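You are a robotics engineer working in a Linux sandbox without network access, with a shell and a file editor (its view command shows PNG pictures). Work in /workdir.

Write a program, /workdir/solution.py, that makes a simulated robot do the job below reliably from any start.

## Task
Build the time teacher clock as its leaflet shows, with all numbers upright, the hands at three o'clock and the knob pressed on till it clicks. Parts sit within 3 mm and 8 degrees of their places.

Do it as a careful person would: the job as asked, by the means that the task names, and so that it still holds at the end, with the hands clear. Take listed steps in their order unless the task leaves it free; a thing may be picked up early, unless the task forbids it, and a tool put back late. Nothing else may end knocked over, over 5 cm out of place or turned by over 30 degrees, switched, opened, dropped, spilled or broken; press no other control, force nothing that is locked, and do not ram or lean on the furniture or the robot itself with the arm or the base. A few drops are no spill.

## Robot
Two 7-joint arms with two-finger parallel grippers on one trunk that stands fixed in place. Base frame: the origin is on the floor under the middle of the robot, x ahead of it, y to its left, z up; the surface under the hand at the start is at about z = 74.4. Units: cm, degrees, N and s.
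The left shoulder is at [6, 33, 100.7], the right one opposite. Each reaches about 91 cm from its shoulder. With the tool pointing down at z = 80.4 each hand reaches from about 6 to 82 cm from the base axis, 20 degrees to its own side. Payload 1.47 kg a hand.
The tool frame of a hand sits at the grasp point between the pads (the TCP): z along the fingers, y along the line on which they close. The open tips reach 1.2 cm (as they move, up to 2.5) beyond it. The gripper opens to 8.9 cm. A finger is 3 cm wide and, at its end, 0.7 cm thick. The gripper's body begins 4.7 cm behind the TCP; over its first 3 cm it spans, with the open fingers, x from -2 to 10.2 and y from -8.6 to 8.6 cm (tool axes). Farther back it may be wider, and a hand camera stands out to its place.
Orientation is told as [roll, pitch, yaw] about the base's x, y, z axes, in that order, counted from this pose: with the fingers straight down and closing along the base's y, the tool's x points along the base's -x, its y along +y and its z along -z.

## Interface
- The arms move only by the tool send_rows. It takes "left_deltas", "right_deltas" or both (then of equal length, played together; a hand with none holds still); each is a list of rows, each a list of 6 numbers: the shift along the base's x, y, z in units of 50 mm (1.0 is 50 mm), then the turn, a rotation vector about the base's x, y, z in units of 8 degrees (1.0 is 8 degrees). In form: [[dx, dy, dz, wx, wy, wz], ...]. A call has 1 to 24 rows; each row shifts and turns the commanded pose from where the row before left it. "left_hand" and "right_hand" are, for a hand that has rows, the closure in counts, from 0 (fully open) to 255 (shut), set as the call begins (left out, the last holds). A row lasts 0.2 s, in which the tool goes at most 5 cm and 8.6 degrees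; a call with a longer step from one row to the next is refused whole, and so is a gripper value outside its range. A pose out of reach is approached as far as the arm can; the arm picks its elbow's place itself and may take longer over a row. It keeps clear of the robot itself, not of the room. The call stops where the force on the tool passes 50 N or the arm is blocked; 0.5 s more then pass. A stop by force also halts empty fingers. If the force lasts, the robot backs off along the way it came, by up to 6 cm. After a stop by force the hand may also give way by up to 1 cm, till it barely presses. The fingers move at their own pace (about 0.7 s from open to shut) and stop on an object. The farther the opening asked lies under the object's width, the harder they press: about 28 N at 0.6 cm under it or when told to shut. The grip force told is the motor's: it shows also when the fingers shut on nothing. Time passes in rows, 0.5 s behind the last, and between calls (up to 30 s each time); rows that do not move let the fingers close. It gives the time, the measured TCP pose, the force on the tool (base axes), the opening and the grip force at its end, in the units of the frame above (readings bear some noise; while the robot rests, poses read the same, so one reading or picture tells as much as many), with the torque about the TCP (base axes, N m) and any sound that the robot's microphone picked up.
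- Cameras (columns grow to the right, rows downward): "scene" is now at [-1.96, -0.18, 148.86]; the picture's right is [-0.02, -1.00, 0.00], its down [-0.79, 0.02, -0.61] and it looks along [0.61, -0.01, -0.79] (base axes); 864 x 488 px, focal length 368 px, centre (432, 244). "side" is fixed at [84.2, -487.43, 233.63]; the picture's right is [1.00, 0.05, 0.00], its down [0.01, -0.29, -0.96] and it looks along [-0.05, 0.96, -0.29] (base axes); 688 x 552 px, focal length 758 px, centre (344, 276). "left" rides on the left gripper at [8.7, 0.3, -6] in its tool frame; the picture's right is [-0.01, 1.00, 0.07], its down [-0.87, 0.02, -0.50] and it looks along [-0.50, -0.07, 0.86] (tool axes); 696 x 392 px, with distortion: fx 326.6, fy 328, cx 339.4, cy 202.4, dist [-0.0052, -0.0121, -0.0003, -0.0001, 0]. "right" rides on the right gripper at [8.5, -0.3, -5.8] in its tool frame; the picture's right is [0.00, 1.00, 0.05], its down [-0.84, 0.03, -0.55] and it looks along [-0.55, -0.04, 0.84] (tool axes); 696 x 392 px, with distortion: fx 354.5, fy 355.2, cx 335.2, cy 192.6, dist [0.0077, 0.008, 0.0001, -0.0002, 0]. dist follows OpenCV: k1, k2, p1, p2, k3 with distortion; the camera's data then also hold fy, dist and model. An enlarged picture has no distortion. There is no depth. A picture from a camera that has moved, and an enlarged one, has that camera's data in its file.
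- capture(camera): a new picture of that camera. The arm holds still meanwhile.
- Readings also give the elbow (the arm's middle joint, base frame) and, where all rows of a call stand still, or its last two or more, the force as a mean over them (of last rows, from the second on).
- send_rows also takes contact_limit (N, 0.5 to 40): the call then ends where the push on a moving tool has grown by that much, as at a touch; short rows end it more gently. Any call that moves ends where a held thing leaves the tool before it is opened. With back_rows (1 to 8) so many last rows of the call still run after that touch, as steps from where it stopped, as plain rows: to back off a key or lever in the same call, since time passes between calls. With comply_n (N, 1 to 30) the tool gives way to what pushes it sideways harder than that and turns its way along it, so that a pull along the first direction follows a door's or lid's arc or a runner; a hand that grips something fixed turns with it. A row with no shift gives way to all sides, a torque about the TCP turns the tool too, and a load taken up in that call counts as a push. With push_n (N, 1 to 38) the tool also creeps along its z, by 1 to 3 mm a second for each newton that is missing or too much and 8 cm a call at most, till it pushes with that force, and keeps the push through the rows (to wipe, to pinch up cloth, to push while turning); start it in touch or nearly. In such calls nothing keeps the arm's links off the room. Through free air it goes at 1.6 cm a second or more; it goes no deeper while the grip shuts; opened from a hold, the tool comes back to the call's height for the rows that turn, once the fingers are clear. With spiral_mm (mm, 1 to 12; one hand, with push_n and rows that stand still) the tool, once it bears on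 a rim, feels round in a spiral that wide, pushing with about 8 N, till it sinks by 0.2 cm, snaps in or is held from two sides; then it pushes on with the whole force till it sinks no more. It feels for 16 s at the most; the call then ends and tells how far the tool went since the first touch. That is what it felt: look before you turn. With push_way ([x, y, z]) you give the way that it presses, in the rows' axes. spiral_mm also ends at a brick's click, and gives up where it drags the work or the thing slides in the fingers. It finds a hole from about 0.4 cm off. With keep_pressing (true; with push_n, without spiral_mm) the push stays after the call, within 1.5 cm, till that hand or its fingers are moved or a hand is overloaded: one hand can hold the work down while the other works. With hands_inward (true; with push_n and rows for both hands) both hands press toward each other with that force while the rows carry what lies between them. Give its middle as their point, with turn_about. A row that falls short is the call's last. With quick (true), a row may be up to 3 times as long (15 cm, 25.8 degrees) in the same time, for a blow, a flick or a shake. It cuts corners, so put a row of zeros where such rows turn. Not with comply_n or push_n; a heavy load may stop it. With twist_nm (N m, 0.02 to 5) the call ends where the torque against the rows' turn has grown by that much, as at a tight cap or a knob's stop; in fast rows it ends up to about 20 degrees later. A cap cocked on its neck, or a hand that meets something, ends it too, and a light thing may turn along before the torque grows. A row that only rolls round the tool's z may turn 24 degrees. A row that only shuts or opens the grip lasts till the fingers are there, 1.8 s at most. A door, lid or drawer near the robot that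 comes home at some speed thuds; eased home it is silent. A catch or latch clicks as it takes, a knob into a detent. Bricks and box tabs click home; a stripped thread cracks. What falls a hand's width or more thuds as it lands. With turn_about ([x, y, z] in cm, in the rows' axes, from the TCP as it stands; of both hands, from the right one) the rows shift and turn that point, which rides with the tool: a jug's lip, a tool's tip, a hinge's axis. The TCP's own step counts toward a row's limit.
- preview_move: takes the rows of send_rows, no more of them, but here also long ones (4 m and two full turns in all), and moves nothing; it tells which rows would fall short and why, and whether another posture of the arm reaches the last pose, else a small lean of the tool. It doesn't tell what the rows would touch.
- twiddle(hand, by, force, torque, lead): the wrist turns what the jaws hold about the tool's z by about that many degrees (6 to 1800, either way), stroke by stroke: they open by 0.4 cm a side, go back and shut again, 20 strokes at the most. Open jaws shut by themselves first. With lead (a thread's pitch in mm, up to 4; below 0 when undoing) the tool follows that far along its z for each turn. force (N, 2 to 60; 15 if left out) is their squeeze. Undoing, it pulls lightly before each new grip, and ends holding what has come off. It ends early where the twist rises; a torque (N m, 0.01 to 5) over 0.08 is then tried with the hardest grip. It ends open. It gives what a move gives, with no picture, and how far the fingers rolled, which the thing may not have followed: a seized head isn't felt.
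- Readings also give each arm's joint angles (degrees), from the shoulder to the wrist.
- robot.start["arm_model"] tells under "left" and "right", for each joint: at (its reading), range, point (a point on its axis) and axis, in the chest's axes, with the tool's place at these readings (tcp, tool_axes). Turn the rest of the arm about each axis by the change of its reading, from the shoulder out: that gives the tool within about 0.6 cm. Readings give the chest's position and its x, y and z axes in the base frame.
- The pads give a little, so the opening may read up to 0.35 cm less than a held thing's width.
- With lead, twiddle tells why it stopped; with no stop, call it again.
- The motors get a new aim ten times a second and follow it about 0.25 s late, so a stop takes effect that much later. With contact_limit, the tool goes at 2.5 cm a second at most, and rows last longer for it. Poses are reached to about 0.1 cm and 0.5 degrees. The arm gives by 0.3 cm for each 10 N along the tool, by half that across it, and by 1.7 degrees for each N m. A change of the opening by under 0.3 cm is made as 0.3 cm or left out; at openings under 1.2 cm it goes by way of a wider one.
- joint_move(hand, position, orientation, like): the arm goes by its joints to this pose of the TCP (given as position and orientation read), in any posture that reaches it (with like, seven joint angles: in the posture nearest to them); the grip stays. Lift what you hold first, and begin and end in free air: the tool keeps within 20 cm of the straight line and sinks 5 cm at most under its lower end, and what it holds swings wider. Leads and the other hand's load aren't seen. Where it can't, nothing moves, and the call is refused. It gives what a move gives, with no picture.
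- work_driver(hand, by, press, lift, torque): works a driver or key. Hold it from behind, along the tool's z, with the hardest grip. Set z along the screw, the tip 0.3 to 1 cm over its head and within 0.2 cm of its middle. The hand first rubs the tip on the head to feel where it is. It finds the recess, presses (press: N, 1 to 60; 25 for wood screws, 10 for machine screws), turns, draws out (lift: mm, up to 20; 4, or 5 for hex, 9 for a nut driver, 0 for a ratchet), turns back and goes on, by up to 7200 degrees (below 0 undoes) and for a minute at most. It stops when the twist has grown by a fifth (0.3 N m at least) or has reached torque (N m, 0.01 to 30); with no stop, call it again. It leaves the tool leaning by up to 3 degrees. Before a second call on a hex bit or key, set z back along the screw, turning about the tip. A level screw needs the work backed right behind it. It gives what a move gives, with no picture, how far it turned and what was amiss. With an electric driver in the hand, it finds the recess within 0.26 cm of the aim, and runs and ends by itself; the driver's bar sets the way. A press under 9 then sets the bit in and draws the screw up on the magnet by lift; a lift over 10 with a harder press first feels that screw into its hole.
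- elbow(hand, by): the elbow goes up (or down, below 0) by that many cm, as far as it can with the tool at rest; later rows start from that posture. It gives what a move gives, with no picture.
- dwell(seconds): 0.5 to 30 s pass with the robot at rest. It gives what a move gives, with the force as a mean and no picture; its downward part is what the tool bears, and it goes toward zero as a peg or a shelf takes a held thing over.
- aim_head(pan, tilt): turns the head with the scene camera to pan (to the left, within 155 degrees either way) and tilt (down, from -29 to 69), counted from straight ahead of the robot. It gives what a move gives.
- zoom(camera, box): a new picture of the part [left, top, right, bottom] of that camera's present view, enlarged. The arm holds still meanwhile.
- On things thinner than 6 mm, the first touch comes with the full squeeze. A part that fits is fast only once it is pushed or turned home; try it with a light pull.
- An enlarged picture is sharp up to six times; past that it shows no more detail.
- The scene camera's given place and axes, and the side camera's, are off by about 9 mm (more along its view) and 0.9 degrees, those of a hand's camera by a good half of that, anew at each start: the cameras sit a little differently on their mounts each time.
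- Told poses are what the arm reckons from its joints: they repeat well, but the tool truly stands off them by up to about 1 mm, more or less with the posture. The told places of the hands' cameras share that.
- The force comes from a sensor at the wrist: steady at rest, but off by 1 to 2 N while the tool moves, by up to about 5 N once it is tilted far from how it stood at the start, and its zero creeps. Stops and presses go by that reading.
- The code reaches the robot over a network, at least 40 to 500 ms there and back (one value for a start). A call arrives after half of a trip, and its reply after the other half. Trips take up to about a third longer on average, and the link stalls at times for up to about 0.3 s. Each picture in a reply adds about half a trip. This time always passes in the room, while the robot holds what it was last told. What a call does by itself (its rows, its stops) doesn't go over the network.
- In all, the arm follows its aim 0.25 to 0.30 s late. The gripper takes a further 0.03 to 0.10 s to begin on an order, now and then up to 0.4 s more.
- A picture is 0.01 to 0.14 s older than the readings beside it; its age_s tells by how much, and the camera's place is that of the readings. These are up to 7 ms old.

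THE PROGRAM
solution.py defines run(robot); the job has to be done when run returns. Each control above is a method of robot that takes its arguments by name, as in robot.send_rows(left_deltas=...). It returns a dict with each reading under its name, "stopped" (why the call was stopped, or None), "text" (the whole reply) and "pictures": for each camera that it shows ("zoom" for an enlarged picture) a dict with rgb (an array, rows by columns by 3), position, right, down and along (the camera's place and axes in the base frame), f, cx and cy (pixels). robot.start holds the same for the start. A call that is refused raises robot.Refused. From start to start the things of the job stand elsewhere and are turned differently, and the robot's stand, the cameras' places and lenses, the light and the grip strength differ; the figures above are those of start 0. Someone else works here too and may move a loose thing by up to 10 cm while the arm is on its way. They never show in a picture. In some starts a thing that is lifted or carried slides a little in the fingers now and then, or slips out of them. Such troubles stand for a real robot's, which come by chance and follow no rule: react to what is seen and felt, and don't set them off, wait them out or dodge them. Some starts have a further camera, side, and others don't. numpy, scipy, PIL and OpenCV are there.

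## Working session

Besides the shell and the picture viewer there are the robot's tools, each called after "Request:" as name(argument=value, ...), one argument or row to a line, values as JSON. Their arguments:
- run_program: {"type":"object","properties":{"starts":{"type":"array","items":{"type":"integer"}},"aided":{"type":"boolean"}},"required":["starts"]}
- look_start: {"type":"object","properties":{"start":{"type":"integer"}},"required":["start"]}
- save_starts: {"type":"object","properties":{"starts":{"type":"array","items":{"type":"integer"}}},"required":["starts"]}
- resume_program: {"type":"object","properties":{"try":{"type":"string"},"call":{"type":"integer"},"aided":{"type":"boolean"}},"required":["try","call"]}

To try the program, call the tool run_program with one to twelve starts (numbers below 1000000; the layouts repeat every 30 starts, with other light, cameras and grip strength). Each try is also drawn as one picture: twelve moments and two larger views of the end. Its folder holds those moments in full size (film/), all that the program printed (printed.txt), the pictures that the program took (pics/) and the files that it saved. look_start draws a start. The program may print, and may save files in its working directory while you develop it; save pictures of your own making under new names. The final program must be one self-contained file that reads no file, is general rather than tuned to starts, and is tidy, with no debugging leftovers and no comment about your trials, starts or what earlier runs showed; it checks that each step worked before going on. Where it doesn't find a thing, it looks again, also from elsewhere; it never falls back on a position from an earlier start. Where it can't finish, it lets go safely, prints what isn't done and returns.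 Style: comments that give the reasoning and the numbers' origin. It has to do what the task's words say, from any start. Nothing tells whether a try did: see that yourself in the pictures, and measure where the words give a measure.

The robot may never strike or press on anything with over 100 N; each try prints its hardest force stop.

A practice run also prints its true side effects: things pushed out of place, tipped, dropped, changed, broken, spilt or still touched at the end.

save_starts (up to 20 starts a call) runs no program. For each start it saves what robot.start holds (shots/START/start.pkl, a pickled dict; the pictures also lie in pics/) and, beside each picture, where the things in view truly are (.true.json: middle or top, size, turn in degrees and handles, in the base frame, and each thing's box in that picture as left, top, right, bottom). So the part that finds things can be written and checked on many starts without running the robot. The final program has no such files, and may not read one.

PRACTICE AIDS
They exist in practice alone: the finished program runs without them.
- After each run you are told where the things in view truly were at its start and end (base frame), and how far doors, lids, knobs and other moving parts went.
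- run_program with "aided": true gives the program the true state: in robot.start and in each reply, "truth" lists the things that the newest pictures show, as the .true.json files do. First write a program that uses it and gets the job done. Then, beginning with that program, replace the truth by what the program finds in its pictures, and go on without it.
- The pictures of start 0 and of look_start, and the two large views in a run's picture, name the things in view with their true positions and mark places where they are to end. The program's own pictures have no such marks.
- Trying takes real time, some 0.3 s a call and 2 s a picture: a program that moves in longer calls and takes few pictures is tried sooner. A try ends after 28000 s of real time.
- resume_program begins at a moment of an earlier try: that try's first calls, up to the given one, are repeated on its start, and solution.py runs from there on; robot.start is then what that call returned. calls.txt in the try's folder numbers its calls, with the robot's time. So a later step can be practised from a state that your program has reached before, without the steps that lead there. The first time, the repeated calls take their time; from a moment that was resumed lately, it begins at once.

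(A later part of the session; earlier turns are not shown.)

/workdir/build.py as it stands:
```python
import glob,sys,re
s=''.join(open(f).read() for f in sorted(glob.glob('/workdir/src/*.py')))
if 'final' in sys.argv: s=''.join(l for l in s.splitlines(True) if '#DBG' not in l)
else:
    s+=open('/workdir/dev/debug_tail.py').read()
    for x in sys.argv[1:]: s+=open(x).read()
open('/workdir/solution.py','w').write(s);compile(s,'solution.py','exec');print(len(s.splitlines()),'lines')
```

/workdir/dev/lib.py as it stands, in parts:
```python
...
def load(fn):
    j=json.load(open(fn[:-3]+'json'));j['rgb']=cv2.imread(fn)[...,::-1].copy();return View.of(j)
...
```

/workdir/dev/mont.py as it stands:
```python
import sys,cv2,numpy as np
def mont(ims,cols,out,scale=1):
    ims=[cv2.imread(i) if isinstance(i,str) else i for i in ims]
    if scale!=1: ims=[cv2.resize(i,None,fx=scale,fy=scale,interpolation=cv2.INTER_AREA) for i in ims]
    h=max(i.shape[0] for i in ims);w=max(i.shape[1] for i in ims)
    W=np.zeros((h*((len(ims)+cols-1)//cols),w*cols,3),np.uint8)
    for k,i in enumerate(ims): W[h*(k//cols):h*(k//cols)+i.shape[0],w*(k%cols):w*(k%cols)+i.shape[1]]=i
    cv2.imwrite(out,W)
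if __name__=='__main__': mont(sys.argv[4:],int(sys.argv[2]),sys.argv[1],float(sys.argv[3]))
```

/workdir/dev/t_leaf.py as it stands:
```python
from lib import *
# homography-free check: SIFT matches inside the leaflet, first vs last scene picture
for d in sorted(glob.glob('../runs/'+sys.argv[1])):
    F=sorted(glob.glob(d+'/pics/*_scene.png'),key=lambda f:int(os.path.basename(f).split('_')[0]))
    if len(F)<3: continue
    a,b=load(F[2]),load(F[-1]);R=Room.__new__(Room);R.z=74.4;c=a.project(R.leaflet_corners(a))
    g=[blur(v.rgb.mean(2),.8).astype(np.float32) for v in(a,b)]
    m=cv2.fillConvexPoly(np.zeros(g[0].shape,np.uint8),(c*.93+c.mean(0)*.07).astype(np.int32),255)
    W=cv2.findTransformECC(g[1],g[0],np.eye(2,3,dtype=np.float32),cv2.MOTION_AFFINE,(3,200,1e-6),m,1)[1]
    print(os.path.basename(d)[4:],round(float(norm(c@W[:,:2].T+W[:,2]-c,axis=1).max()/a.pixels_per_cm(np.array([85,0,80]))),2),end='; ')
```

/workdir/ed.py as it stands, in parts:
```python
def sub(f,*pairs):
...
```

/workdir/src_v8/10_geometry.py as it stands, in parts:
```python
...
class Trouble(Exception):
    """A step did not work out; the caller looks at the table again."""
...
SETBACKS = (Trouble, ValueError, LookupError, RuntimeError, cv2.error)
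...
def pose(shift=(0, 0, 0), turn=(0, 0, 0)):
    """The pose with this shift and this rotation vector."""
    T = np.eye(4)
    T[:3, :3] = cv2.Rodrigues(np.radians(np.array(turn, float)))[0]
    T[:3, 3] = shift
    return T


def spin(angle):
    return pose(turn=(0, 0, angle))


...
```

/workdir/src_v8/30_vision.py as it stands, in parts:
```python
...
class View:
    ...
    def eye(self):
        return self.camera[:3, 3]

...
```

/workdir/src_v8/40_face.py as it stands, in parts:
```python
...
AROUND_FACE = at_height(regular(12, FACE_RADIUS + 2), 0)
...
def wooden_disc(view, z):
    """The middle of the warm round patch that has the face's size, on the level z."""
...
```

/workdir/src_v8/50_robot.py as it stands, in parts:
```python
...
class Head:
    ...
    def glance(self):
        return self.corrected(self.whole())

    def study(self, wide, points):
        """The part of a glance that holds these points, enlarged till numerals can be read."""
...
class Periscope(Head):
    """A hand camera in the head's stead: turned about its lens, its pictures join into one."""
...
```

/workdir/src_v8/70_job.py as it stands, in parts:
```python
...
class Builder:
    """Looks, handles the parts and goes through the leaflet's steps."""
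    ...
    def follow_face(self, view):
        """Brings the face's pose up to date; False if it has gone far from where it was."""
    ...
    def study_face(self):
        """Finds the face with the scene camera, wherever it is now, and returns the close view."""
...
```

View /workdir/runs/037_start7200/film.png

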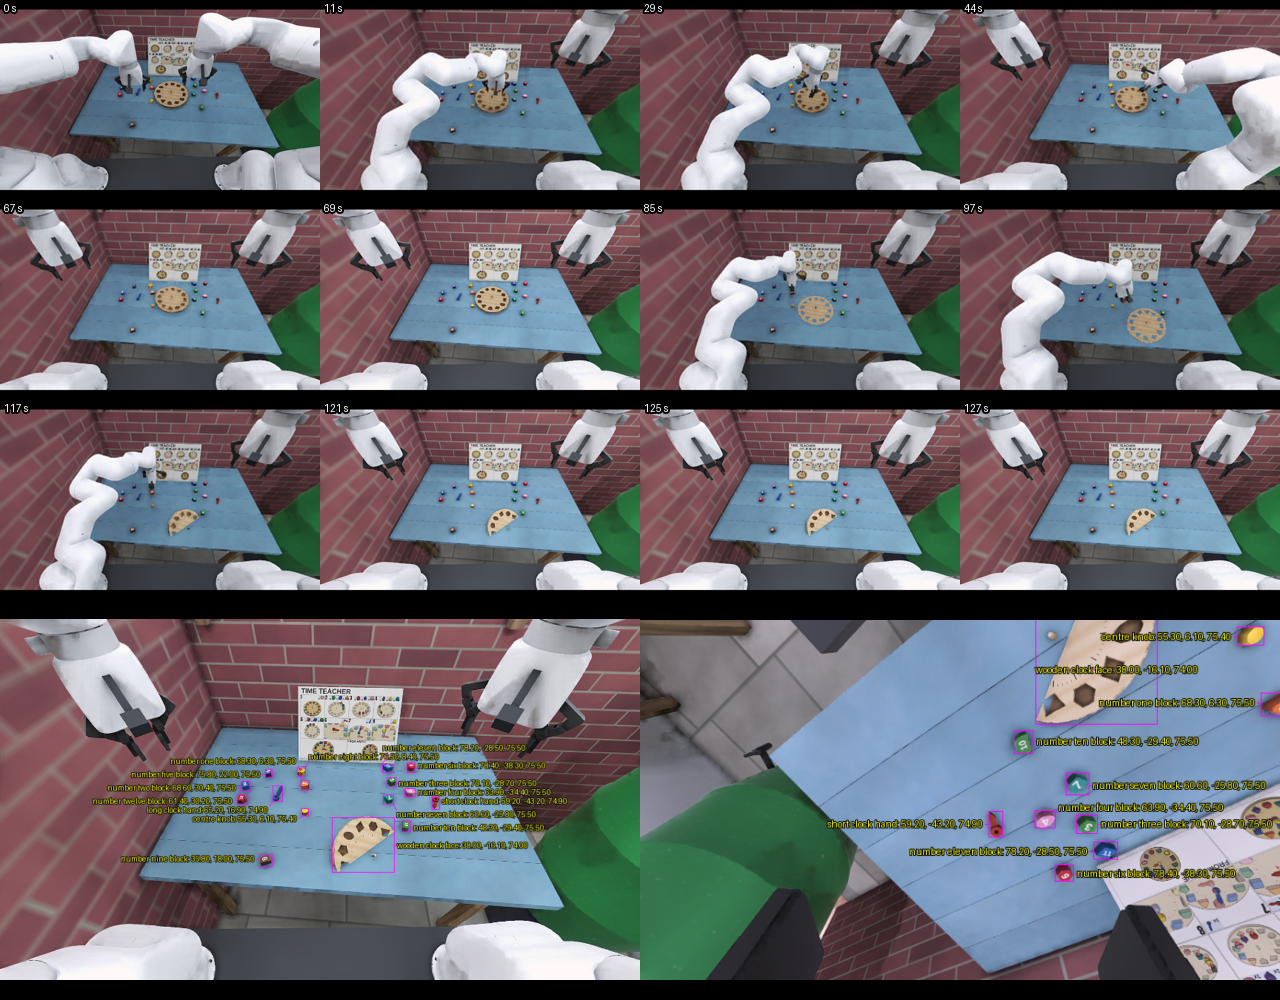

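```bash
cd /workdir; grep -v "zoom\|dwell" runs/037_start7200/calls.txt | cut -c1-150 | head -60
```

```text
1 1.7 s joint_move
2 3.8 s joint_move
3 5.0 s aim_head
4 5.1 s capture
6 9.7 s joint_move
9 12.9 s joint_move
12 16.4 s joint_move
15 21.3 s joint_move
18 24.8 s joint_move
21 29.2 s joint_move
24 37.3 s joint_move
25 39.8 s joint_move
28 43.7 s joint_move
31 47.8 s joint_move
34 51.7 s joint_move
37 55.4 s joint_move
40 58.7 s joint_move
43 66.7 s joint_move
44 66.8 s capture
46 69.4 s capture
48 70.1 s capture
61 79.3 s send_rows
62 81.7 s joint_move
65 85.0 s send_rows
66 87.0 s send_rows
67 88.1 s send_rows
68 89.2 s send_rows
69 91.5 s send_rows
70 92.6 s joint_move
71 94.9 s send_rows
72 95.9 s joint_move
73 97.4 s send_rows
76 99.8 s send_rows
79 103.7 s send_rows
80 106.0 s send_rows
81 107.0 s joint_move
82 108.5 s send_rows
83 110.5 s send_rows
84 114.0 s send_rows
85 115.1 s send_rows
86 116.6 s send_rows
87 119.2 s joint_move
88 119.3 s capture
91 120.7 s capture
94 122.2 s capture
97 123.6 s capture
100 125.0 s capture
103 126.4 s capture
```

```bash
cd /workdir/dev && python3 - <<'E'
from lib import *
d='/workdir/runs/037_start7200'
F=sorted(glob.glob(d+'/pics/*_zoom.png'),key=lambda f:int(os.path.basename(f).split('_')[0]))
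calls=[l.split() for l in open(d+'/calls.txt') if 'zoom' in l]
ims=[]
for c,f in zip(calls,F):
    if 61<int(c[0])<80:
        print(c,load(f).eye.round(1));ims.append(cv2.resize(cv2.imread(f),(640,400)))
ims=ims[:2]+[cv2.imread(f) for f in sorted(glob.glob(d+'/film/0[67]*'))]
mont(ims,2,'/workdir/pics/b.png')
E
cat ../runs/037_start7200/printed.txt | cut -c1-100
```

```text
['64', '83.0', 's', 'zoom'] [69.7 -1.8 90.8]
['75', '98.8', 's', 'zoom'] [46.7 -5.3 90.8]
['78', '101.2', 's', 'zoom'] [46.7 -5.3 90.8]
Not finished: the clock face's ticks are not in sight. Not in place: number 1 block, number 2 block,
```

View /workdir/pics/b.png

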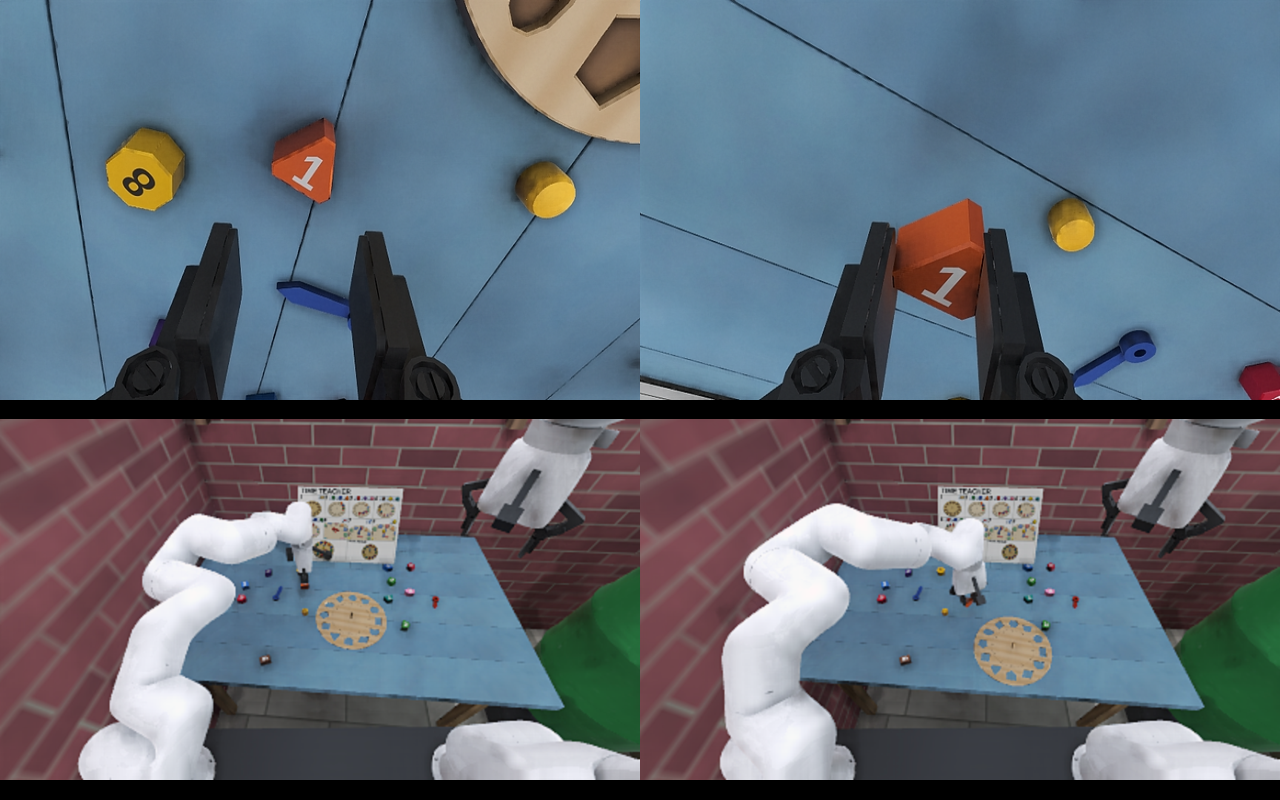

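```bash
cd /workdir; cat > /tmp/e.py <<'E'
from ed import sub
sub('70',
'''    def study_face(self):
        """Finds the face with the scene camera, wherever it is now, and returns the close view."""
        table, wide = self.table, self.head.glance()
        view = self.head.study(wide, table.face[:3, 3] + AROUND_FACE)
        if not self.follow_face(view):
            middle = wooden_disc(wide, table.face[2, 3])
            view = self.head.study(wide, middle + AROUND_FACE)
''','''    def study_face(self, head):
        """Finds the face from high up, wherever it is now, and returns the close view."""
        table, wide = self.table, head.glance()
        view = head.study(wide, table.face[:3, 3] + AROUND_FACE)
        if not self.follow_face(view):
            middle = wooden_disc(wide, table.face[2, 3])
            view = head.study(wide, middle + AROUND_FACE)
''',
'''        table = self.table
        view, seats = self.study_face(), dict(table.fitted)
''','''        table, seats = self.table, dict(self.table.fitted)
        try:
            view = self.study_face(self.head)
        except SETBACKS:            # it may show better from elsewhere
            view = self.study_face(Periscope(self.arms[1]))
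''')
E
PYTHONPATH=. python3 /tmp/e.py; grep -n "study_face" src/*; cat > dev/x7.py <<'E'
def _study(self, head, f=Builder.study_face):
    if head is self.head:
        self.table.face = pose((7, -6, 0)) @ self.table.face @ spin(40)
        raise Trouble("practice: head blind")
    return f(self, head)
Builder.study_face = _study
E
python3 build.py dev/x7.py; sed -n '/^def wooden_disc/,/^def /p' src/40_face.py
```

```text
src/70_job.py:124:    def study_face(self, head):
src/70_job.py:229:            view = self.study_face(self.head)
src/70_job.py:231:            view = self.study_face(Periscope(self.arms[1]))
2212 lines
def wooden_disc(view, z):
    """The middle of the warm round patch that has the face's size, on the level z."""
    grid = level_grid((58, 0, z), 52, 0.4)      # from the shoulders to well past the arms' reach
    warm = (warmth(sample(view.rgb, view.project(grid))) > 0.03) & view.shows(grid)
    radius = norm(level_grid(0, FACE_RADIUS + 3, 0.4), axis=2)
    ring = (radius > FACE_RADIUS) & (radius < FACE_RADIUS + 3)
    inside = radius < FACE_RADIUS
    fit = cv2.filter2D(warm.astype(np.float32), -1, inside / inside.sum() - ring / ring.sum())
    if fit.max() < 0.4:
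        raise Trouble("the clock face is not in sight")
    return grid[np.unravel_index(fit.argmax(), fit.shape)]


def face_by_pockets(view, face, turns, fitted, reach):
```

Request:
run_program(
  starts=[7200,10811],
)

```text
start 7200: the program ran to its end; ended at 837 s after 554 calls; force stops 0; side effects: none; picture: runs/038_start7200/film.png
truly, at the start (base frame, cm): wooden clock face middle [61.7, -8.5, 77.0], turned 80.0 degrees; number one block middle [68.3, 6.2, 75.5], turned 156.0 degrees; number two block middle [68.6, 30.4, 75.5], turned -70.0 degrees; number three block middle [70.1, -28.7, 75.5], turned -147.0 degrees; number four block middle [63.9, -34.4, 75.5], turned -98.0 degrees; number five block middle [75.8, 22.0, 75.5], turned 53.0 degrees; number six block middle [78.4, -38.3, 75.5], turned 176.0 degrees; number seven block middle [60.6, -25.8, 75.5], turned 104.0 degrees; number eight block middle [76.5, 8.4, 75.5], turned -48.0 degrees; number nine block middle [35.8, 18.0, 75.5], turned 19.0 degrees; number ten block middle [48.3, -29.3, 75.5], turned 160.0 degrees; number eleven block middle [78.2, -28.5, 75.5], turned 38.0 degrees; number twelve block middle [61.4, 30.2, 75.5], turned -6.0 degrees; short clock hand middle [59.2, -43.2, 74.9], turned 71.0 degrees; long clock hand middle [65.2, 16.9, 74.9], turned -104.0 degrees; centre knob middle [55.3, 6.1, 75.4], turned 26.0 degrees
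truly, at the end (base frame, cm): wooden clock face middle [61.7, -8.5, 77.0], turned 80.0 degrees; number one block middle [54.1, -2.2, 76.7], turned 79.0 degrees; number two block middle [58.5, 0.6, 76.7], turned 79.0 degrees; number three block middle [63.3, 1.2, 76.7], turned 79.0 degrees; number four block middle [68.1, -1.0, 76.7], turned 79.0 degrees; number five block middle [71.1, -5.2, 76.7], turned 80.0 degrees; number six block middle [71.4, -10.2, 76.7], turned 80.0 degrees; number seven block middle [69.3, -14.8, 76.7], turned 79.0 degrees; number eight block middle [65.0, -17.7, 76.7], turned 79.0 degrees; number nine block middle [60.0, -18.2, 76.7], turned 79.0 degrees; number ten block middle [55.3, -15.9, 76.7], turned 80.0 degrees; number eleven block middle [52.5, -11.7, 76.7], turned 79.0 degrees; number twelve block middle [52.4, -6.8, 76.7], turned 80.0 degrees; short clock hand middle [62.1, -6.9, 76.9], turned -12.0 degrees; long clock hand middle [59.0, -8.0, 77.9], turned 79.0 degrees; centre knob middle [61.7, -8.5, 79.5], turned 61.0 degrees
The clock is built: all parts are seen in their places and the knob has clicked.
cpu 23 calls 554

start 10811: the program ran to its end; ended at 837 s after 584 calls; force stops 0; side effects: none; picture: runs/038_start10811/film.png
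truly, at the start (base frame, cm): wooden clock face middle [66.1, -8.0, 77.5], turned -98.0 degrees; number one block middle [76.8, -31.1, 76.0], turned -127.0 degrees; number two block middle [79.4, -44.2, 76.0], turned 5.0 degrees; number three block middle [46.7, 19.8, 76.0], turned -105.0 degrees; number four block middle [48.2, -37.2, 76.0], turned 49.0 degrees; number five block middle [42.8, 7.6, 76.0], turned -25.0 degrees; number six block middle [70.0, 31.2, 76.0], turned -60.0 degrees; number seven block middle [44.8, -6.9, 76.0], turned 162.0 degrees; number eight block middle [76.5, 29.6, 76.0], turned 116.0 degrees; number nine block middle [51.0, 12.8, 76.0], turned -172.0 degrees; number ten block middle [81.1, -35.6, 76.0], turned -94.0 degrees; number eleven block middle [53.9, -29.4, 76.0], turned 64.0 degrees; number twelve block middle [61.1, 14.2, 76.0], turned 177.0 degrees; short clock hand middle [54.2, 22.7, 75.4], turned 118.0 degrees; long clock hand middle [68.0, -25.3, 75.4], turned 61.0 degrees; centre knob middle [63.2, 17.9, 75.8], turned -24.0 degrees
truly, at the end (base frame, cm): wooden clock face middle [66.1, -8.0, 77.5], turned -98.0 degrees; number one block middle [74.1, -14.1, 77.2], turned -99.0 degrees; number two block middle [69.8, -17.1, 77.2], turned -98.0 degrees; number three block middle [64.9, -17.7, 77.2], turned -99.0 degrees; number four block middle [60.1, -15.7, 77.2], turned -99.0 degrees; number five block middle [56.9, -11.6, 77.2], turned -98.0 degrees; number six block middle [56.5, -6.6, 77.2], turned -99.0 degrees; number seven block middle [58.5, -1.9, 77.2], turned -98.0 degrees; number eight block middle [62.5, 1.0, 77.2], turned -98.0 degrees; number nine block middle [67.5, 1.7, 77.2], turned -98.0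 degrees; number ten block middle [72.2, -0.4, 77.2], turned -98.0 degrees; number eleven block middle [75.2, -4.3, 77.2], turned -98.0 degrees; number twelve block middle [75.6, -9.4, 77.2], turned -98.0 degrees; short clock hand middle [65.8, -9.7, 77.4], turned 171.0 degrees; long clock hand middle [68.8, -8.4, 78.3], turned -98.0 degrees; centre knob middle [66.1, -8.0, 79.9], turned -46.0 degrees
The clock is built: all parts are seen in their places and the knob has clicked.
cpu 24 calls 584
```

```bash
cd /workdir && cp -r src src_v9 && python3 build.py final && cp solution.py data/final_v9.py && awk 'length>100' solution.py; grep -n "DBG\|trace\|keep(\|imwrite\|open(\|practice" solution.py; python3 -c "import solution"
```

```text
2137 lines
```

Request:
run_program(
  starts=[15001,16203,17404,18606,19807,21009,22210,23412,24613,25814],
)

```text
start 15001: the program ran to its end; ended at 608 s after 422 calls; force stops 0; side effects: none; picture: runs/039_start15001/film.png
truly, at the start (base frame, cm): wooden clock face middle [59.4, 7.9, 76.8], turned -100.0 degrees; number one block middle [60.3, 26.7, 75.3], turned -143.0 degrees; number two block middle [59.2, -17.5, 75.3], turned -140.0 degrees; number three block middle [49.8, -27.4, 75.3], turned -160.0 degrees; number four block middle [35.0, -14.0, 75.3], turned -69.0 degrees; number five block middle [67.2, -27.2, 75.3], turned 173.0 degrees; number six block middle [32.5, 11.1, 75.3], turned -85.0 degrees; number seven block middle [65.1, 35.0, 75.3], turned 143.0 degrees; number eight block middle [82.3, -20.4, 75.3], turned -135.0 degrees; number nine block middle [60.0, 40.2, 75.3], turned -25.0 degrees; number ten block middle [51.5, 21.3, 75.3], turned 27.0 degrees; number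 eleven block middle [48.5, 52.2, 75.3], turned -136.0 degrees; number twelve block middle [55.7, 30.8, 75.3], turned 55.0 degrees; short clock hand middle [47.3, 27.2, 74.7], turned -115.0 degrees; long clock hand middle [57.4, -11.4, 74.7], turned -62.0 degrees; centre knob middle [67.9, -8.1, 75.2], turned -151.0 degrees
truly, at the end (base frame, cm): wooden clock face middle [59.4, 7.9, 76.8], turned -100.0 degrees; number one block middle [67.2, 1.5, 76.5], turned -100.0 degrees; number two block middle [62.7, -1.3, 76.5], turned -100.0 degrees; number three block middle [57.9, -1.8, 76.5], turned -100.0 degrees; number four block middle [53.1, 0.4, 76.5], turned -100.0 degrees; number five block middle [50.3, 4.6, 76.5], turned -100.0 degrees; number six block middle [49.8, 9.7, 76.5], turned -100.0 degrees; number seven block middle [52.0, 14.2, 76.5], turned -100.0 degrees; number eight block middle [56.1, 17.1, 76.5], turned -100.0 degrees; number nine block middle [61.2, 17.6, 76.5], turned -100.0 degrees; number ten block middle [65.8, 15.4, 76.5], turned -100.0 degrees; number eleven block middle [68.7, 11.2, 76.5], turned -100.0 degrees; number twelve block middle [68.9, 6.2, 76.5], turned -100.0 degrees; short clock hand middle [59.2, 6.3, 76.7], turned 169.0 degrees; long clock hand middle [62.2, 7.4, 77.7], turned -99.0 degrees; centre knob middle [59.4, 7.9, 79.2], turned 50.0 degrees
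The clock is built: all parts are seen in their places and the knob has clicked.

start 16203: the program ran to its end; ended at 771 s after 514 calls; force stops 0; side effects: none; picture: runs/039_start16203/film.png
truly, at the start (base frame, cm): wooden clock face middle [68.0, 3.2, 76.0], turned -110.0 degrees; number one block middle [73.5, 27.6, 74.5], turned -68.0 degrees; number two block middle [67.1, 42.0, 74.5], turned -86.0 degrees; number three block middle [55.9, -25.1, 74.5], turned 145.0 degrees; number four block middle [70.0, 35.8, 74.5], turned -127.0 degrees; number five block middle [57.5, 31.5, 74.5], turned -127.0 degrees; number six block middle [73.4, -37.2, 74.5], turned 65.0 degrees; number seven block middle [57.6, -13.7, 74.5], turned 161.0 degrees; number eight block middle [46.4, 18.0, 74.5], turned -60.0 degrees; number nine block middle [45.4, -3.8, 74.5], turned -177.0 degrees; number ten block middle [36.4, 21.6, 74.5], turned 77.0 degrees; number eleven block middle [75.0, -24.8, 74.5], turned -168.0 degrees; number twelve block middle [72.6, -13.1, 74.5], turned 70.0 degrees; short clock hand middle [60.6, -33.5, 73.9], turned -157.0 degrees; long clock hand middle [50.2, 35.3, 73.9], turned 20.0 degrees; centre knob middle [80.9, 34.8, 74.4], turned -69.0 degrees
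truly, at the end (base frame, cm): wooden clock face middle [68.1, 3.2, 76.0], turned -110.0 degrees; number one block middle [74.6, -4.5, 75.7], turned -111.0 degrees; number two block middle [69.7, -6.5, 75.7], turned -110.0 degrees; number three block middle [64.8, -6.1, 75.7], turned -111.0 degrees; number four block middle [60.5, -3.1, 75.7], turned -110.0 degrees; number five block middle [58.4, 1.5, 75.7], turned -110.0 degrees; number six block middle [58.9, 6.6, 75.7], turned -110.0 degrees; number seven block middle [61.8, 10.7, 75.7], turned -110.0 degrees; number eight block middle [66.5, 12.8, 75.7], turned -110.0 degrees; number nine block middle [71.5, 12.4, 75.7], turned -110.0 degrees; number ten block middle [75.7, 9.4, 75.7], turned -110.0 degrees; number eleven block middle [77.7, 4.7, 75.7], turned -110.0 degrees; number twelve block middle [77.1, -0.1, 75.7], turned -110.0 degrees; short clock hand middle [67.5, 1.6, 75.9], turned 159.0 degrees; long clock hand middle [70.7, 2.2, 76.9], turned -110.0 degrees; centre knob middle [68.1, 3.2, 78.5], turned -138.0 degrees
The clock is built: all parts are seen in their places and the knob has clicked.

start 17404: the program ran to its end; ended at 829 s after 599 calls; force stops 0; side effects: none; picture: runs/039_start17404/film.png
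truly, at the start (base frame, cm): wooden clock face middle [63.8, -1.4, 76.6], turned -79.0 degrees; number one block middle [51.0, 37.0, 75.1], turned 105.0 degrees; number two block middle [44.9, -2.5, 75.1], turned -62.0 degrees; number three block middle [64.0, 23.1, 75.1], turned 31.0 degrees; number four block middle [62.0, -26.2, 75.1], turned -56.0 degrees; number five block middle [69.3, 38.2, 75.1], turned 155.0 degrees; number six block middle [43.3, -26.2, 75.1], turned -61.0 degrees; number seven block middle [70.8, 29.8, 75.1], turned -100.0 degrees; number eight block middle [47.1, -40.9, 75.1], turned 121.0 degrees; number nine block middle [38.1, 18.3, 75.1], turned -81.0 degrees; number ten block middle [42.8, 8.8, 75.1], turned 143.0 degrees; number eleven block middle [69.3, -26.7, 75.1], turned -119.0 degrees; number twelve block middle [72.9, 20.6, 75.1], turned -34.0 degrees; short clock hand middle [34.4, -3.1, 74.5], turned -117.0 degrees; long clock hand middle [63.8, 42.1, 74.5], turned -176.0 degrees; centre knob middle [42.7, 33.0, 74.9], turned -89.0 degrees
truly, at the end (base frame, cm): wooden clock face middle [63.8, -1.4, 76.6], turned -79.0 degrees; number one block middle [73.3, -4.5, 76.3], turned -79.0 degrees; number two block middle [70.2, -8.8, 76.3], turned -79.0 degrees; number three block middle [65.9, -11.0, 76.3], turned -78.0 degrees; number four block middle [60.7, -10.7, 76.3], turned -79.0 degrees; number five block middle [56.3, -7.9, 76.3], turned -78.0 degrees; number six block middle [54.2, -3.3, 76.3], turned -79.0 degrees; number seven block middle [54.5, 1.7, 76.3], turned -79.0 degrees; number eight block middle [57.3, 6.0, 76.3], turned -79.0 degrees; number nine block middle [61.9, 8.2, 76.3], turned -79.0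 degrees; number ten block middle [67.0, 7.9, 76.3], turned -79.0 degrees; number eleven block middle [71.2, 5.1, 76.3], turned -79.0 degrees; number twelve block middle [73.2, 0.4, 76.3], turned -79.0 degrees; short clock hand middle [64.1, -3.1, 76.5], turned -169.0 degrees; long clock hand middle [66.5, -0.9, 77.4], turned -79.0 degrees; centre knob middle [63.8, -1.4, 79.0], turned 168.0 degrees
The clock is built: all parts are seen in their places and the knob has clicked.

start 18606: the program ran to its end; ended at 849 s after 492 calls; force stops 0; side effects: none; picture: runs/039_start18606/film.png
truly, at the start (base frame, cm): wooden clock face middle [60.5, -3.2, 76.5], turned -81.0 degrees; number one block middle [35.6, 25.4, 75.0], turned 105.0 degrees; number two block middle [63.8, -33.2, 75.0], turned 109.0 degrees; number three block middle [66.6, -18.5, 75.0], turned 115.0 degrees; number four block middle [64.3, 24.7, 75.0], turned -116.0 degrees; number five block middle [41.6, 9.5, 75.0], turned -45.0 degrees; number six block middle [74.2, -25.2, 75.0], turned 65.0 degrees; number seven block middle [61.4, -39.4, 75.0], turned -167.0 degrees; number eight block middle [47.2, 15.4, 75.0], turned -18.0 degrees; number nine block middle [50.5, -21.3, 75.0], turned -73.0 degrees; number ten block middle [53.9, 15.2, 75.0], turned 114.0 degrees; number eleven block middle [61.6, -20.3, 75.0], turned 121.0 degrees; number twelve block middle [41.4, 0.6, 75.0], turned -89.0 degrees; short clock hand middle [50.2, 30.0, 74.4], turned -62.0 degrees; long clock hand middle [45.2, -37.7, 74.4], turned 57.0 degrees; centre knob middle [60.8, 37.6, 74.8], turned -41.0 degrees
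truly, at the end (base frame, cm): wooden clock face middle [60.5, -3.2, 76.5], turned -81.0 degrees; number one block middle [69.9, -6.7, 76.2], turned -81.0 degrees; number two block middle [66.7, -10.9, 76.2], turned -81.0 degrees; number three block middle [62.2, -12.9, 76.2], turned -82.0 degrees; number four block middle [57.0, -12.4, 76.2], turned -81.0 degrees; number five block middle [52.9, -9.5, 76.2], turned -81.0 degrees; number six block middle [50.8, -4.7, 76.2], turned -81.0 degrees; number seven block middle [51.3, 0.2, 76.2], turned -81.0 degrees; number eight block middle [54.3, 4.4, 76.2], turned -81.0 degrees; number nine block middle [58.9, 6.4, 76.2], turned -81.0 degrees; number ten block middle [64.1, 5.9, 76.2], turned -81.0 degrees; number eleven block middle [68.0, 3.0, 76.2], turned -81.0 degrees; number twelve block middle [70.0, -1.7, 76.2], turned -82.0 degrees; short clock hand middle [60.7, -4.9, 76.4], turned -172.0 degrees; long clock hand middle [63.2, -2.8, 77.3], turned -81.0 degrees; centre knob middle [60.5, -3.2, 78.9], turned -152.0 degrees
The clock is built: all parts are seen in their places and the knob has clicked.

start 19807: the program ran to its end; ended at 674 s after 429 calls; force stops 0; side effects: none; picture: runs/039_start19807/film.png
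truly, at the start (base frame, cm): wooden clock face middle [62.0, 0.8, 77.1], turned 172.0 degrees; number one block middle [53.5, -27.3, 75.6], turned -3.0 degrees; number two block middle [76.1, 23.9, 75.6], turned -88.0 degrees; number three block middle [74.9, 39.9, 75.6], turned -124.0 degrees; number four block middle [67.4, 32.7, 75.6], turned 40.0 degrees; number five block middle [39.6, 23.5, 75.6], turned -66.0 degrees; number six block middle [47.3, 32.5, 75.6], turned -160.0 degrees; number seven block middle [60.2, 19.1, 75.6], turned -22.0 degrees; number eight block middle [59.0, -29.0, 75.6], turned 51.0 degrees; number nine block middle [51.5, 23.0, 75.6], turned 80.0 degrees; number ten block middle [68.0, -23.0, 75.6], turned -54.0 degrees; number eleven block middle [40.0, -4.7, 75.6], turned -46.0 degrees; number twelve block middle [42.4, -13.1, 75.6], turned 68.0 degrees; short clock hand middle [40.6, 31.7, 75.0], turned 101.0 degrees; long clock hand middle [50.6, -48.3, 75.0], turned 146.0 degrees; centre knob middle [48.8, -26.8, 75.4], turned 136.0 degrees
truly, at the end (base frame, cm): wooden clock face middle [62.0, 0.9, 77.1], turned 172.0 degrees; number one block middle [56.0, -7.0, 76.8], turned 171.0 degrees; number two block middle [52.9, -2.8, 76.8], turned 172.0 degrees; number three block middle [52.3, 2.1, 76.8], turned 171.0 degrees; number four block middle [54.4, 7.0, 76.8], turned 172.0 degrees; number five block middle [58.4, 10.0, 76.8], turned 172.0 degrees; number six block middle [63.4, 10.6, 76.8], turned 172.0 degrees; number seven block middle [68.2, 8.6, 76.8], turned 172.0 degrees; number eight block middle [71.2, 4.5, 76.8], turned 172.0 degrees; number nine block middle [71.8, -0.5, 76.8], turned 172.0 degrees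; number ten block middle [69.8, -5.2, 76.8], turned 172.0 degrees; number eleven block middle [65.8, -8.2, 76.8], turned 172.0 degrees; number twelve block middle [60.7, -8.6, 76.8], turned 172.0 degrees; short clock hand middle [60.4, 1.1, 77.0], turned 81.0 degrees; long clock hand middle [61.7, -1.9, 78.0], turned 172.0 degrees; centre knob middle [62.0, 0.9, 79.5], turned -126.0 degrees
The clock is built: all parts are seen in their places and the knob has clicked.

start 21009: the program ran to its end; ended at 971 s after 587 calls; force stops 0; side effects: none; picture: runs/039_start21009/film.png
truly, at the start (base frame, cm): wooden clock face middle [63.1, -12.8, 77.0], turned -82.0 degrees; number one block middle [44.7, -17.6, 75.5], turned 128.0 degrees; number two block middle [74.8, 5.5, 75.5], turned 144.0 degrees; number three block middle [53.2, -31.0, 75.5], turned 76.0 degrees; number four block middle [46.9, -9.4, 75.5], turned 6.0 degrees; number five block middle [63.9, 16.5, 75.5], turned -153.0 degrees; number six block middle [40.0, -32.7, 75.5], turned -44.0 degrees; number seven block middle [60.5, -38.1, 75.5], turned -167.0 degrees; number eight block middle [65.6, 3.4, 75.5], turned 163.0 degrees; number nine block middle [76.3, 10.1, 75.5], turned 98.0 degrees; number ten block middle [68.6, -28.8, 75.5], turned 71.0 degrees; number eleven block middle [64.2, 11.4, 75.5], turned 158.0 degrees; number twelve block middle [68.1, -38.9, 75.5], turned 8.0 degrees; short clock hand middle [42.2, -41.4, 74.9], turned -115.0 degrees; long clock hand middle [63.0, 27.7, 74.9], turned -124.0 degrees; centre knob middle [57.6, 3.5, 75.4], turned -140.0 degrees
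truly, at the end (base frame, cm): wooden clock face middle [63.1, -12.8, 77.0], turned -82.0 degrees; number one block middle [72.5, -16.5, 76.7], turned -82.0 degrees; number two block middle [69.2, -20.6, 76.7], turned -83.0 degrees; number three block middle [64.7, -22.5, 76.7], turned -82.0 degrees; number four block middle [59.5, -21.9, 76.7], turned -83.0 degrees; number five block middle [55.4, -18.9, 76.7], turned -82.0 degrees; number six block middle [53.4, -14.2, 76.7], turned -82.0 degrees; number seven block middle [54.0, -9.2, 76.7], turned -82.0 degrees; number eight block middle [57.1, -5.1, 76.7], turned -83.0 degrees; number nine block middle [61.8, -3.1, 76.7], turned -82.0 degrees; number ten block middle [66.9, -3.8, 76.7], turned -83.0 degrees; number eleven block middle [70.9, -6.8, 76.7], turned -82.0 degrees; number twelve block middle [72.7, -11.5, 76.7], turned -82.0 degrees; short clock hand middle [63.4, -14.5, 76.9], turned -172.0 degrees; long clock hand middle [65.9, -12.4, 77.9], turned -82.0 degrees; centre knob middle [63.1, -12.8, 79.5], turned 95.0 degrees
The clock is built: all parts are seen in their places and the knob has clicked.

start 22210: the program ran to its end; ended at 866 s after 427 calls; force stops 0; side effects: none; picture: runs/039_start22210/film.png
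truly, at the start (base frame, cm): wooden clock face middle [61.1, 3.6, 76.5], turned -89.0 degrees; number one block middle [46.0, 16.9, 75.0], turned 129.0 degrees; number two block middle [58.6, -22.6, 75.0], turned 169.0 degrees; number three block middle [44.1, 30.7, 75.0], turned 25.0 degrees; number four block middle [67.2, -27.0, 75.0], turned 17.0 degrees; number five block middle [55.1, 31.0, 75.0], turned 55.0 degrees; number six block middle [69.9, 18.7, 75.0], turned -155.0 degrees; number seven block middle [56.7, 42.4, 75.0], turned -72.0 degrees; number eight block middle [51.5, -15.4, 75.0], turned 144.0 degrees; number nine block middle [55.0, -31.3, 75.0], turned -46.0 degrees; number ten block middle [64.8, 31.0, 75.0], turned -155.0 degrees; number eleven block middle [80.7, 23.0, 75.0], turned 127.0 degrees; number twelve block middle [72.9, 32.6, 75.0], turned 8.0 degrees; short clock hand middle [58.1, -38.3, 74.4], turned 106.0 degrees; long clock hand middle [51.8, 49.1, 74.4], turned 1.0 degrees; centre knob middle [72.5, -20.3, 74.9], turned -136.0 degrees
truly, at the end (base frame, cm): wooden clock face middle [61.1, 3.6, 76.5], turned -89.0 degrees; number one block middle [70.0, -1.2, 76.2], turned -89.0 degrees; number two block middle [66.2, -4.8, 76.2], turned -89.0 degrees; number three block middle [61.5, -6.2, 76.2], turned -89.0 degrees; number four block middle [56.3, -4.9, 76.2], turned -89.0 degrees; number five block middle [52.7, -1.5, 76.2], turned -89.0 degrees; number six block middle [51.3, 3.4, 76.2], turned -89.0 degrees; number seven block middle [52.5, 8.3, 76.2], turned -89.0 degrees; number eight block middle [56.0, 12.0, 76.2], turned -89.0 degrees; number nine block middle [61.0, 13.5, 76.2], turned -89.0 degrees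; number ten block middle [65.9, 12.2, 76.2], turned -90.0 degrees; number eleven block middle [69.5, 8.6, 76.2], turned -89.0 degrees; number twelve block middle [70.7, 3.7, 76.2], turned -89.0 degrees; short clock hand middle [61.1, 1.9, 76.4], turned -180.0 degrees; long clock hand middle [63.9, 3.6, 77.4], turned -90.0 degrees; centre knob middle [61.1, 3.6, 78.9], turned 84.0 degrees
The clock is built: all parts are seen in their places and the knob has clicked.

start 23412: the program ran to its end; ended at 727 s after 414 calls; force stops 0; side effects: none; picture: runs/039_start23412/film.png
truly, at the start (base frame, cm): wooden clock face middle [60.9, -1.2, 75.9], turned -90.0 degrees; number one block middle [68.5, -27.9, 74.4], turned 38.0 degrees; number two block middle [44.5, -23.9, 74.4], turned 40.0 degrees; number three block middle [42.8, 1.9, 74.4], turned -39.0 degrees; number four block middle [43.9, -42.3, 74.4], turned 140.0 degrees; number five block middle [47.5, 21.2, 74.4], turned 28.0 degrees; number six block middle [41.2, -28.1, 74.4], turned 159.0 degrees; number seven block middle [62.8, -27.5, 74.4], turned -34.0 degrees; number eight block middle [61.1, 26.7, 74.4], turned -16.0 degrees; number nine block middle [38.2, 16.3, 74.4], turned 110.0 degrees; number ten block middle [62.7, 38.1, 74.4], turned -33.0 degrees; number eleven block middle [73.3, 33.9, 74.4], turned 176.0 degrees; number twelve block middle [58.1, -25.1, 74.4], turned 161.0 degrees; short clock hand middle [54.1, 22.2, 73.8], turned 146.0 degrees; long clock hand middle [58.7, -49.1, 73.8], turned 29.0 degrees; centre knob middle [75.1, 26.0, 74.2], turned -133.0 degrees
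truly, at the end (base frame, cm): wooden clock face middle [60.9, -1.2, 75.9], turned -90.0 degrees; number one block middle [69.7, -6.1, 75.6], turned -91.0 degrees; number two block middle [65.8, -9.7, 75.6], turned -91.0 degrees; number three block middle [61.1, -11.0, 75.6], turned -91.0 degrees; number four block middle [56.0, -9.5, 75.6], turned -90.0 degrees; number five block middle [52.3, -6.0, 75.6], turned -90.0 degrees; number six block middle [51.2, -1.1, 75.6], turned -91.0 degrees; number seven block middle [52.5, 3.8, 75.6], turned -90.0 degrees; number eight block middle [56.2, 7.3, 75.6], turned -91.0 degrees; number nine block middle [61.0, 8.6, 75.6], turned -91.0 degrees; number ten block middle [66.0, 7.4, 75.6], turned -90.0 degrees; number eleven block middle [69.5, 3.7, 75.6], turned -91.0 degrees; number twelve block middle [70.6, -1.2, 75.6], turned -90.0 degrees; short clock hand middle [61.0, -2.9, 75.8], turned 180.0 degrees; long clock hand middle [63.7, -1.3, 76.8], turned -94.0 degrees; centre knob middle [60.9, -1.2, 78.3], turned 131.0 degrees
The clock is built: all parts are seen in their places and the knob has clicked.

start 24613: the program ran to its end; ended at 794 s after 469 calls; force stops 0; side effects: none; picture: runs/039_start24613/film.png
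truly, at the start (base frame, cm): wooden clock face middle [66.9, 10.8, 77.5], turned -89.0 degrees; number one block middle [58.7, 32.1, 76.0], turned -108.0 degrees; number two block middle [45.3, 18.3, 76.0], turned -100.0 degrees; number three block middle [75.4, -12.2, 76.0], turned -140.0 degrees; number four block middle [57.6, -8.4, 76.0], turned 159.0 degrees; number five block middle [85.9, -16.1, 76.0], turned -60.0 degrees; number six block middle [46.6, 28.4, 76.0], turned -47.0 degrees; number seven block middle [46.9, 1.4, 76.0], turned -122.0 degrees; number eight block middle [53.7, -16.8, 76.0], turned -72.0 degrees; number nine block middle [46.7, 42.2, 76.0], turned 155.0 degrees; number ten block middle [78.9, 44.1, 76.0], turned -28.0 degrees; number eleven block middle [64.5, -12.3, 76.0], turned -103.0 degrees; number twelve block middle [69.5, -19.3, 76.0], turned -21.0 degrees; short clock hand middle [51.0, -30.6, 75.4], turned -176.0 degrees; long clock hand middle [67.5, 49.7, 75.4], turned -93.0 degrees; centre knob middle [65.7, 33.5, 75.8], turned -144.0 degrees
truly, at the end (base frame, cm): wooden clock face middle [67.0, 10.8, 77.5], turned -89.0 degrees; number one block middle [75.8, 6.0, 77.2], turned -90.0 degrees; number two block middle [72.0, 2.4, 77.2], turned -89.0 degrees; number three block middle [67.3, 1.0, 77.2], turned -89.0 degrees; number four block middle [62.2, 2.2, 77.2], turned -89.0 degrees; number five block middle [58.5, 5.8, 77.2], turned -89.0 degrees; number six block middle [57.1, 10.6, 77.2], turned -89.0 degrees; number seven block middle [58.5, 15.5, 77.2], turned -89.0 degrees; number eight block middle [62.0, 19.3, 77.2], turned -89.0 degrees; number nine block middle [66.8, 20.6, 77.2], turned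 -89.0 degrees; number ten block middle [71.8, 19.3, 77.2], turned -88.0 degrees; number eleven block middle [75.4, 15.7, 77.2], turned -89.0 degrees; number twelve block middle [76.6, 10.9, 77.2], turned -90.0 degrees; short clock hand middle [67.0, 9.1, 77.4], turned 180.0 degrees; long clock hand middle [69.7, 10.8, 78.3], turned -90.0 degrees; centre knob middle [67.0, 10.8, 79.9], turned 113.0 degrees
The clock is built: all parts are seen in their places and the knob has clicked.

start 25814: the program ran to its end; ended at 744 s after 490 calls; force stops 0; side effects: none; picture: runs/039_start25814/film.png
truly, at the start (base frame, cm): wooden clock face middle [62.1, 2.1, 76.7], turned -77.0 degrees; number one block middle [50.4, 19.6, 75.2], turned -115.0 degrees; number two block middle [42.9, 32.0, 75.2], turned -15.0 degrees; number three block middle [54.3, -29.7, 75.2], turned 103.0 degrees; number four block middle [46.9, -15.4, 75.2], turned -117.0 degrees; number five block middle [55.8, 34.3, 75.2], turned -50.0 degrees; number six block middle [58.3, -19.9, 75.2], turned 10.0 degrees; number seven block middle [45.1, -37.3, 75.2], turned 111.0 degrees; number eight block middle [72.3, -12.8, 75.2], turned -70.0 degrees; number nine block middle [78.1, -19.3, 75.2], turned 33.0 degrees; number ten block middle [63.6, 41.1, 75.2], turned 105.0 degrees; number eleven block middle [41.0, 14.2, 75.2], turned 5.0 degrees; number twelve block middle [51.7, 29.4, 75.2], turned 78.0 degrees; short clock hand middle [53.4, 46.4, 74.6], turned -155.0 degrees; long clock hand middle [73.2, -23.4, 74.6], turned 158.0 degrees; centre knob middle [77.0, 25.3, 75.1], turned 88.0 degrees
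truly, at the end (base frame, cm): wooden clock face middle [62.1, 2.1, 76.7], turned -77.0 degrees; number one block middle [71.8, -0.6, 76.4], turned -77.0 degrees; number two block middle [68.8, -5.1, 76.4], turned -77.0 degrees; number three block middle [64.5, -7.3, 76.4], turned -77.0 degrees; number four block middle [59.2, -7.2, 76.4], turned -77.0 degrees; number five block middle [55.0, -4.7, 76.4], turned -77.0 degrees; number six block middle [52.5, -0.2, 76.4], turned -77.0 degrees; number seven block middle [52.7, 5.0, 76.4], turned -77.0 degrees; number eight block middle [55.4, 9.2, 76.4], turned -77.0 degrees; number nine block middle [59.8, 11.6, 76.4], turned -77.0 degrees; number ten block middle [64.9, 11.5, 76.4], turned -76.0 degrees; number eleven block middle [69.2, 8.8, 76.4], turned -77.0 degrees; number twelve block middle [71.4, 4.3, 76.4], turned -77.0 degrees; short clock hand middle [62.5, 0.4, 76.6], turned -167.0 degrees; long clock hand middle [64.7, 2.8, 77.6], turned -76.0 degrees; centre knob middle [62.1, 2.1, 79.1], turned -19.0 degrees
The clock is built: all parts are seen in their places and the knob has clicked.
```

```bash
cd /workdir; cmp solution.py data/final_v9.py && echo same; for d in runs/039_*; do echo $d $(grep capture $d/calls.txt | awk '{print $1}'); done; cd dev; python3 t_leaf.py '039*'; python3 - <<'E'
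from lib import *
ims=[]
for d in sorted(glob.glob('../runs/039_*')):
    F=sorted(glob.glob(d+'/pics/*_zoom.png'),key=lambda f:int(os.path.basename(f).split('_')[0]))
    f=[f for f in F[-12:] if load(f).eye[2]>140][-1]
    ims.append(cv2.resize(cv2.imread(f),(432,244),interpolation=cv2.INTER_AREA))
mont(ims,3,'/workdir/pics/b.png')
E
```

```text
same
runs/039_start15001 4 44 46 48 421
runs/039_start16203 4 44 46 48 402 404 513
runs/039_start17404 4 44 46 48 83 85 442 444 491 493 581
runs/039_start18606 4 44 46 48 388 390 474
runs/039_start19807 4 44 46 48 428
runs/039_start21009 4 44 46 48 198 200 569
runs/039_start22210 4 44 46 48 426
runs/039_start23412 4 44 46 48 413
runs/039_start24613 4 44 46 48 341 343 451
runs/039_start25814 4 44 46 48 163 165 472
start15001 0.01; start16203 0.02; start17404 0.01; start18606 0.01; start19807 0.03; start21009 0.01; start22210 0.01; start23412 0.01; start24613 0.01; start25814 0.04; 
```

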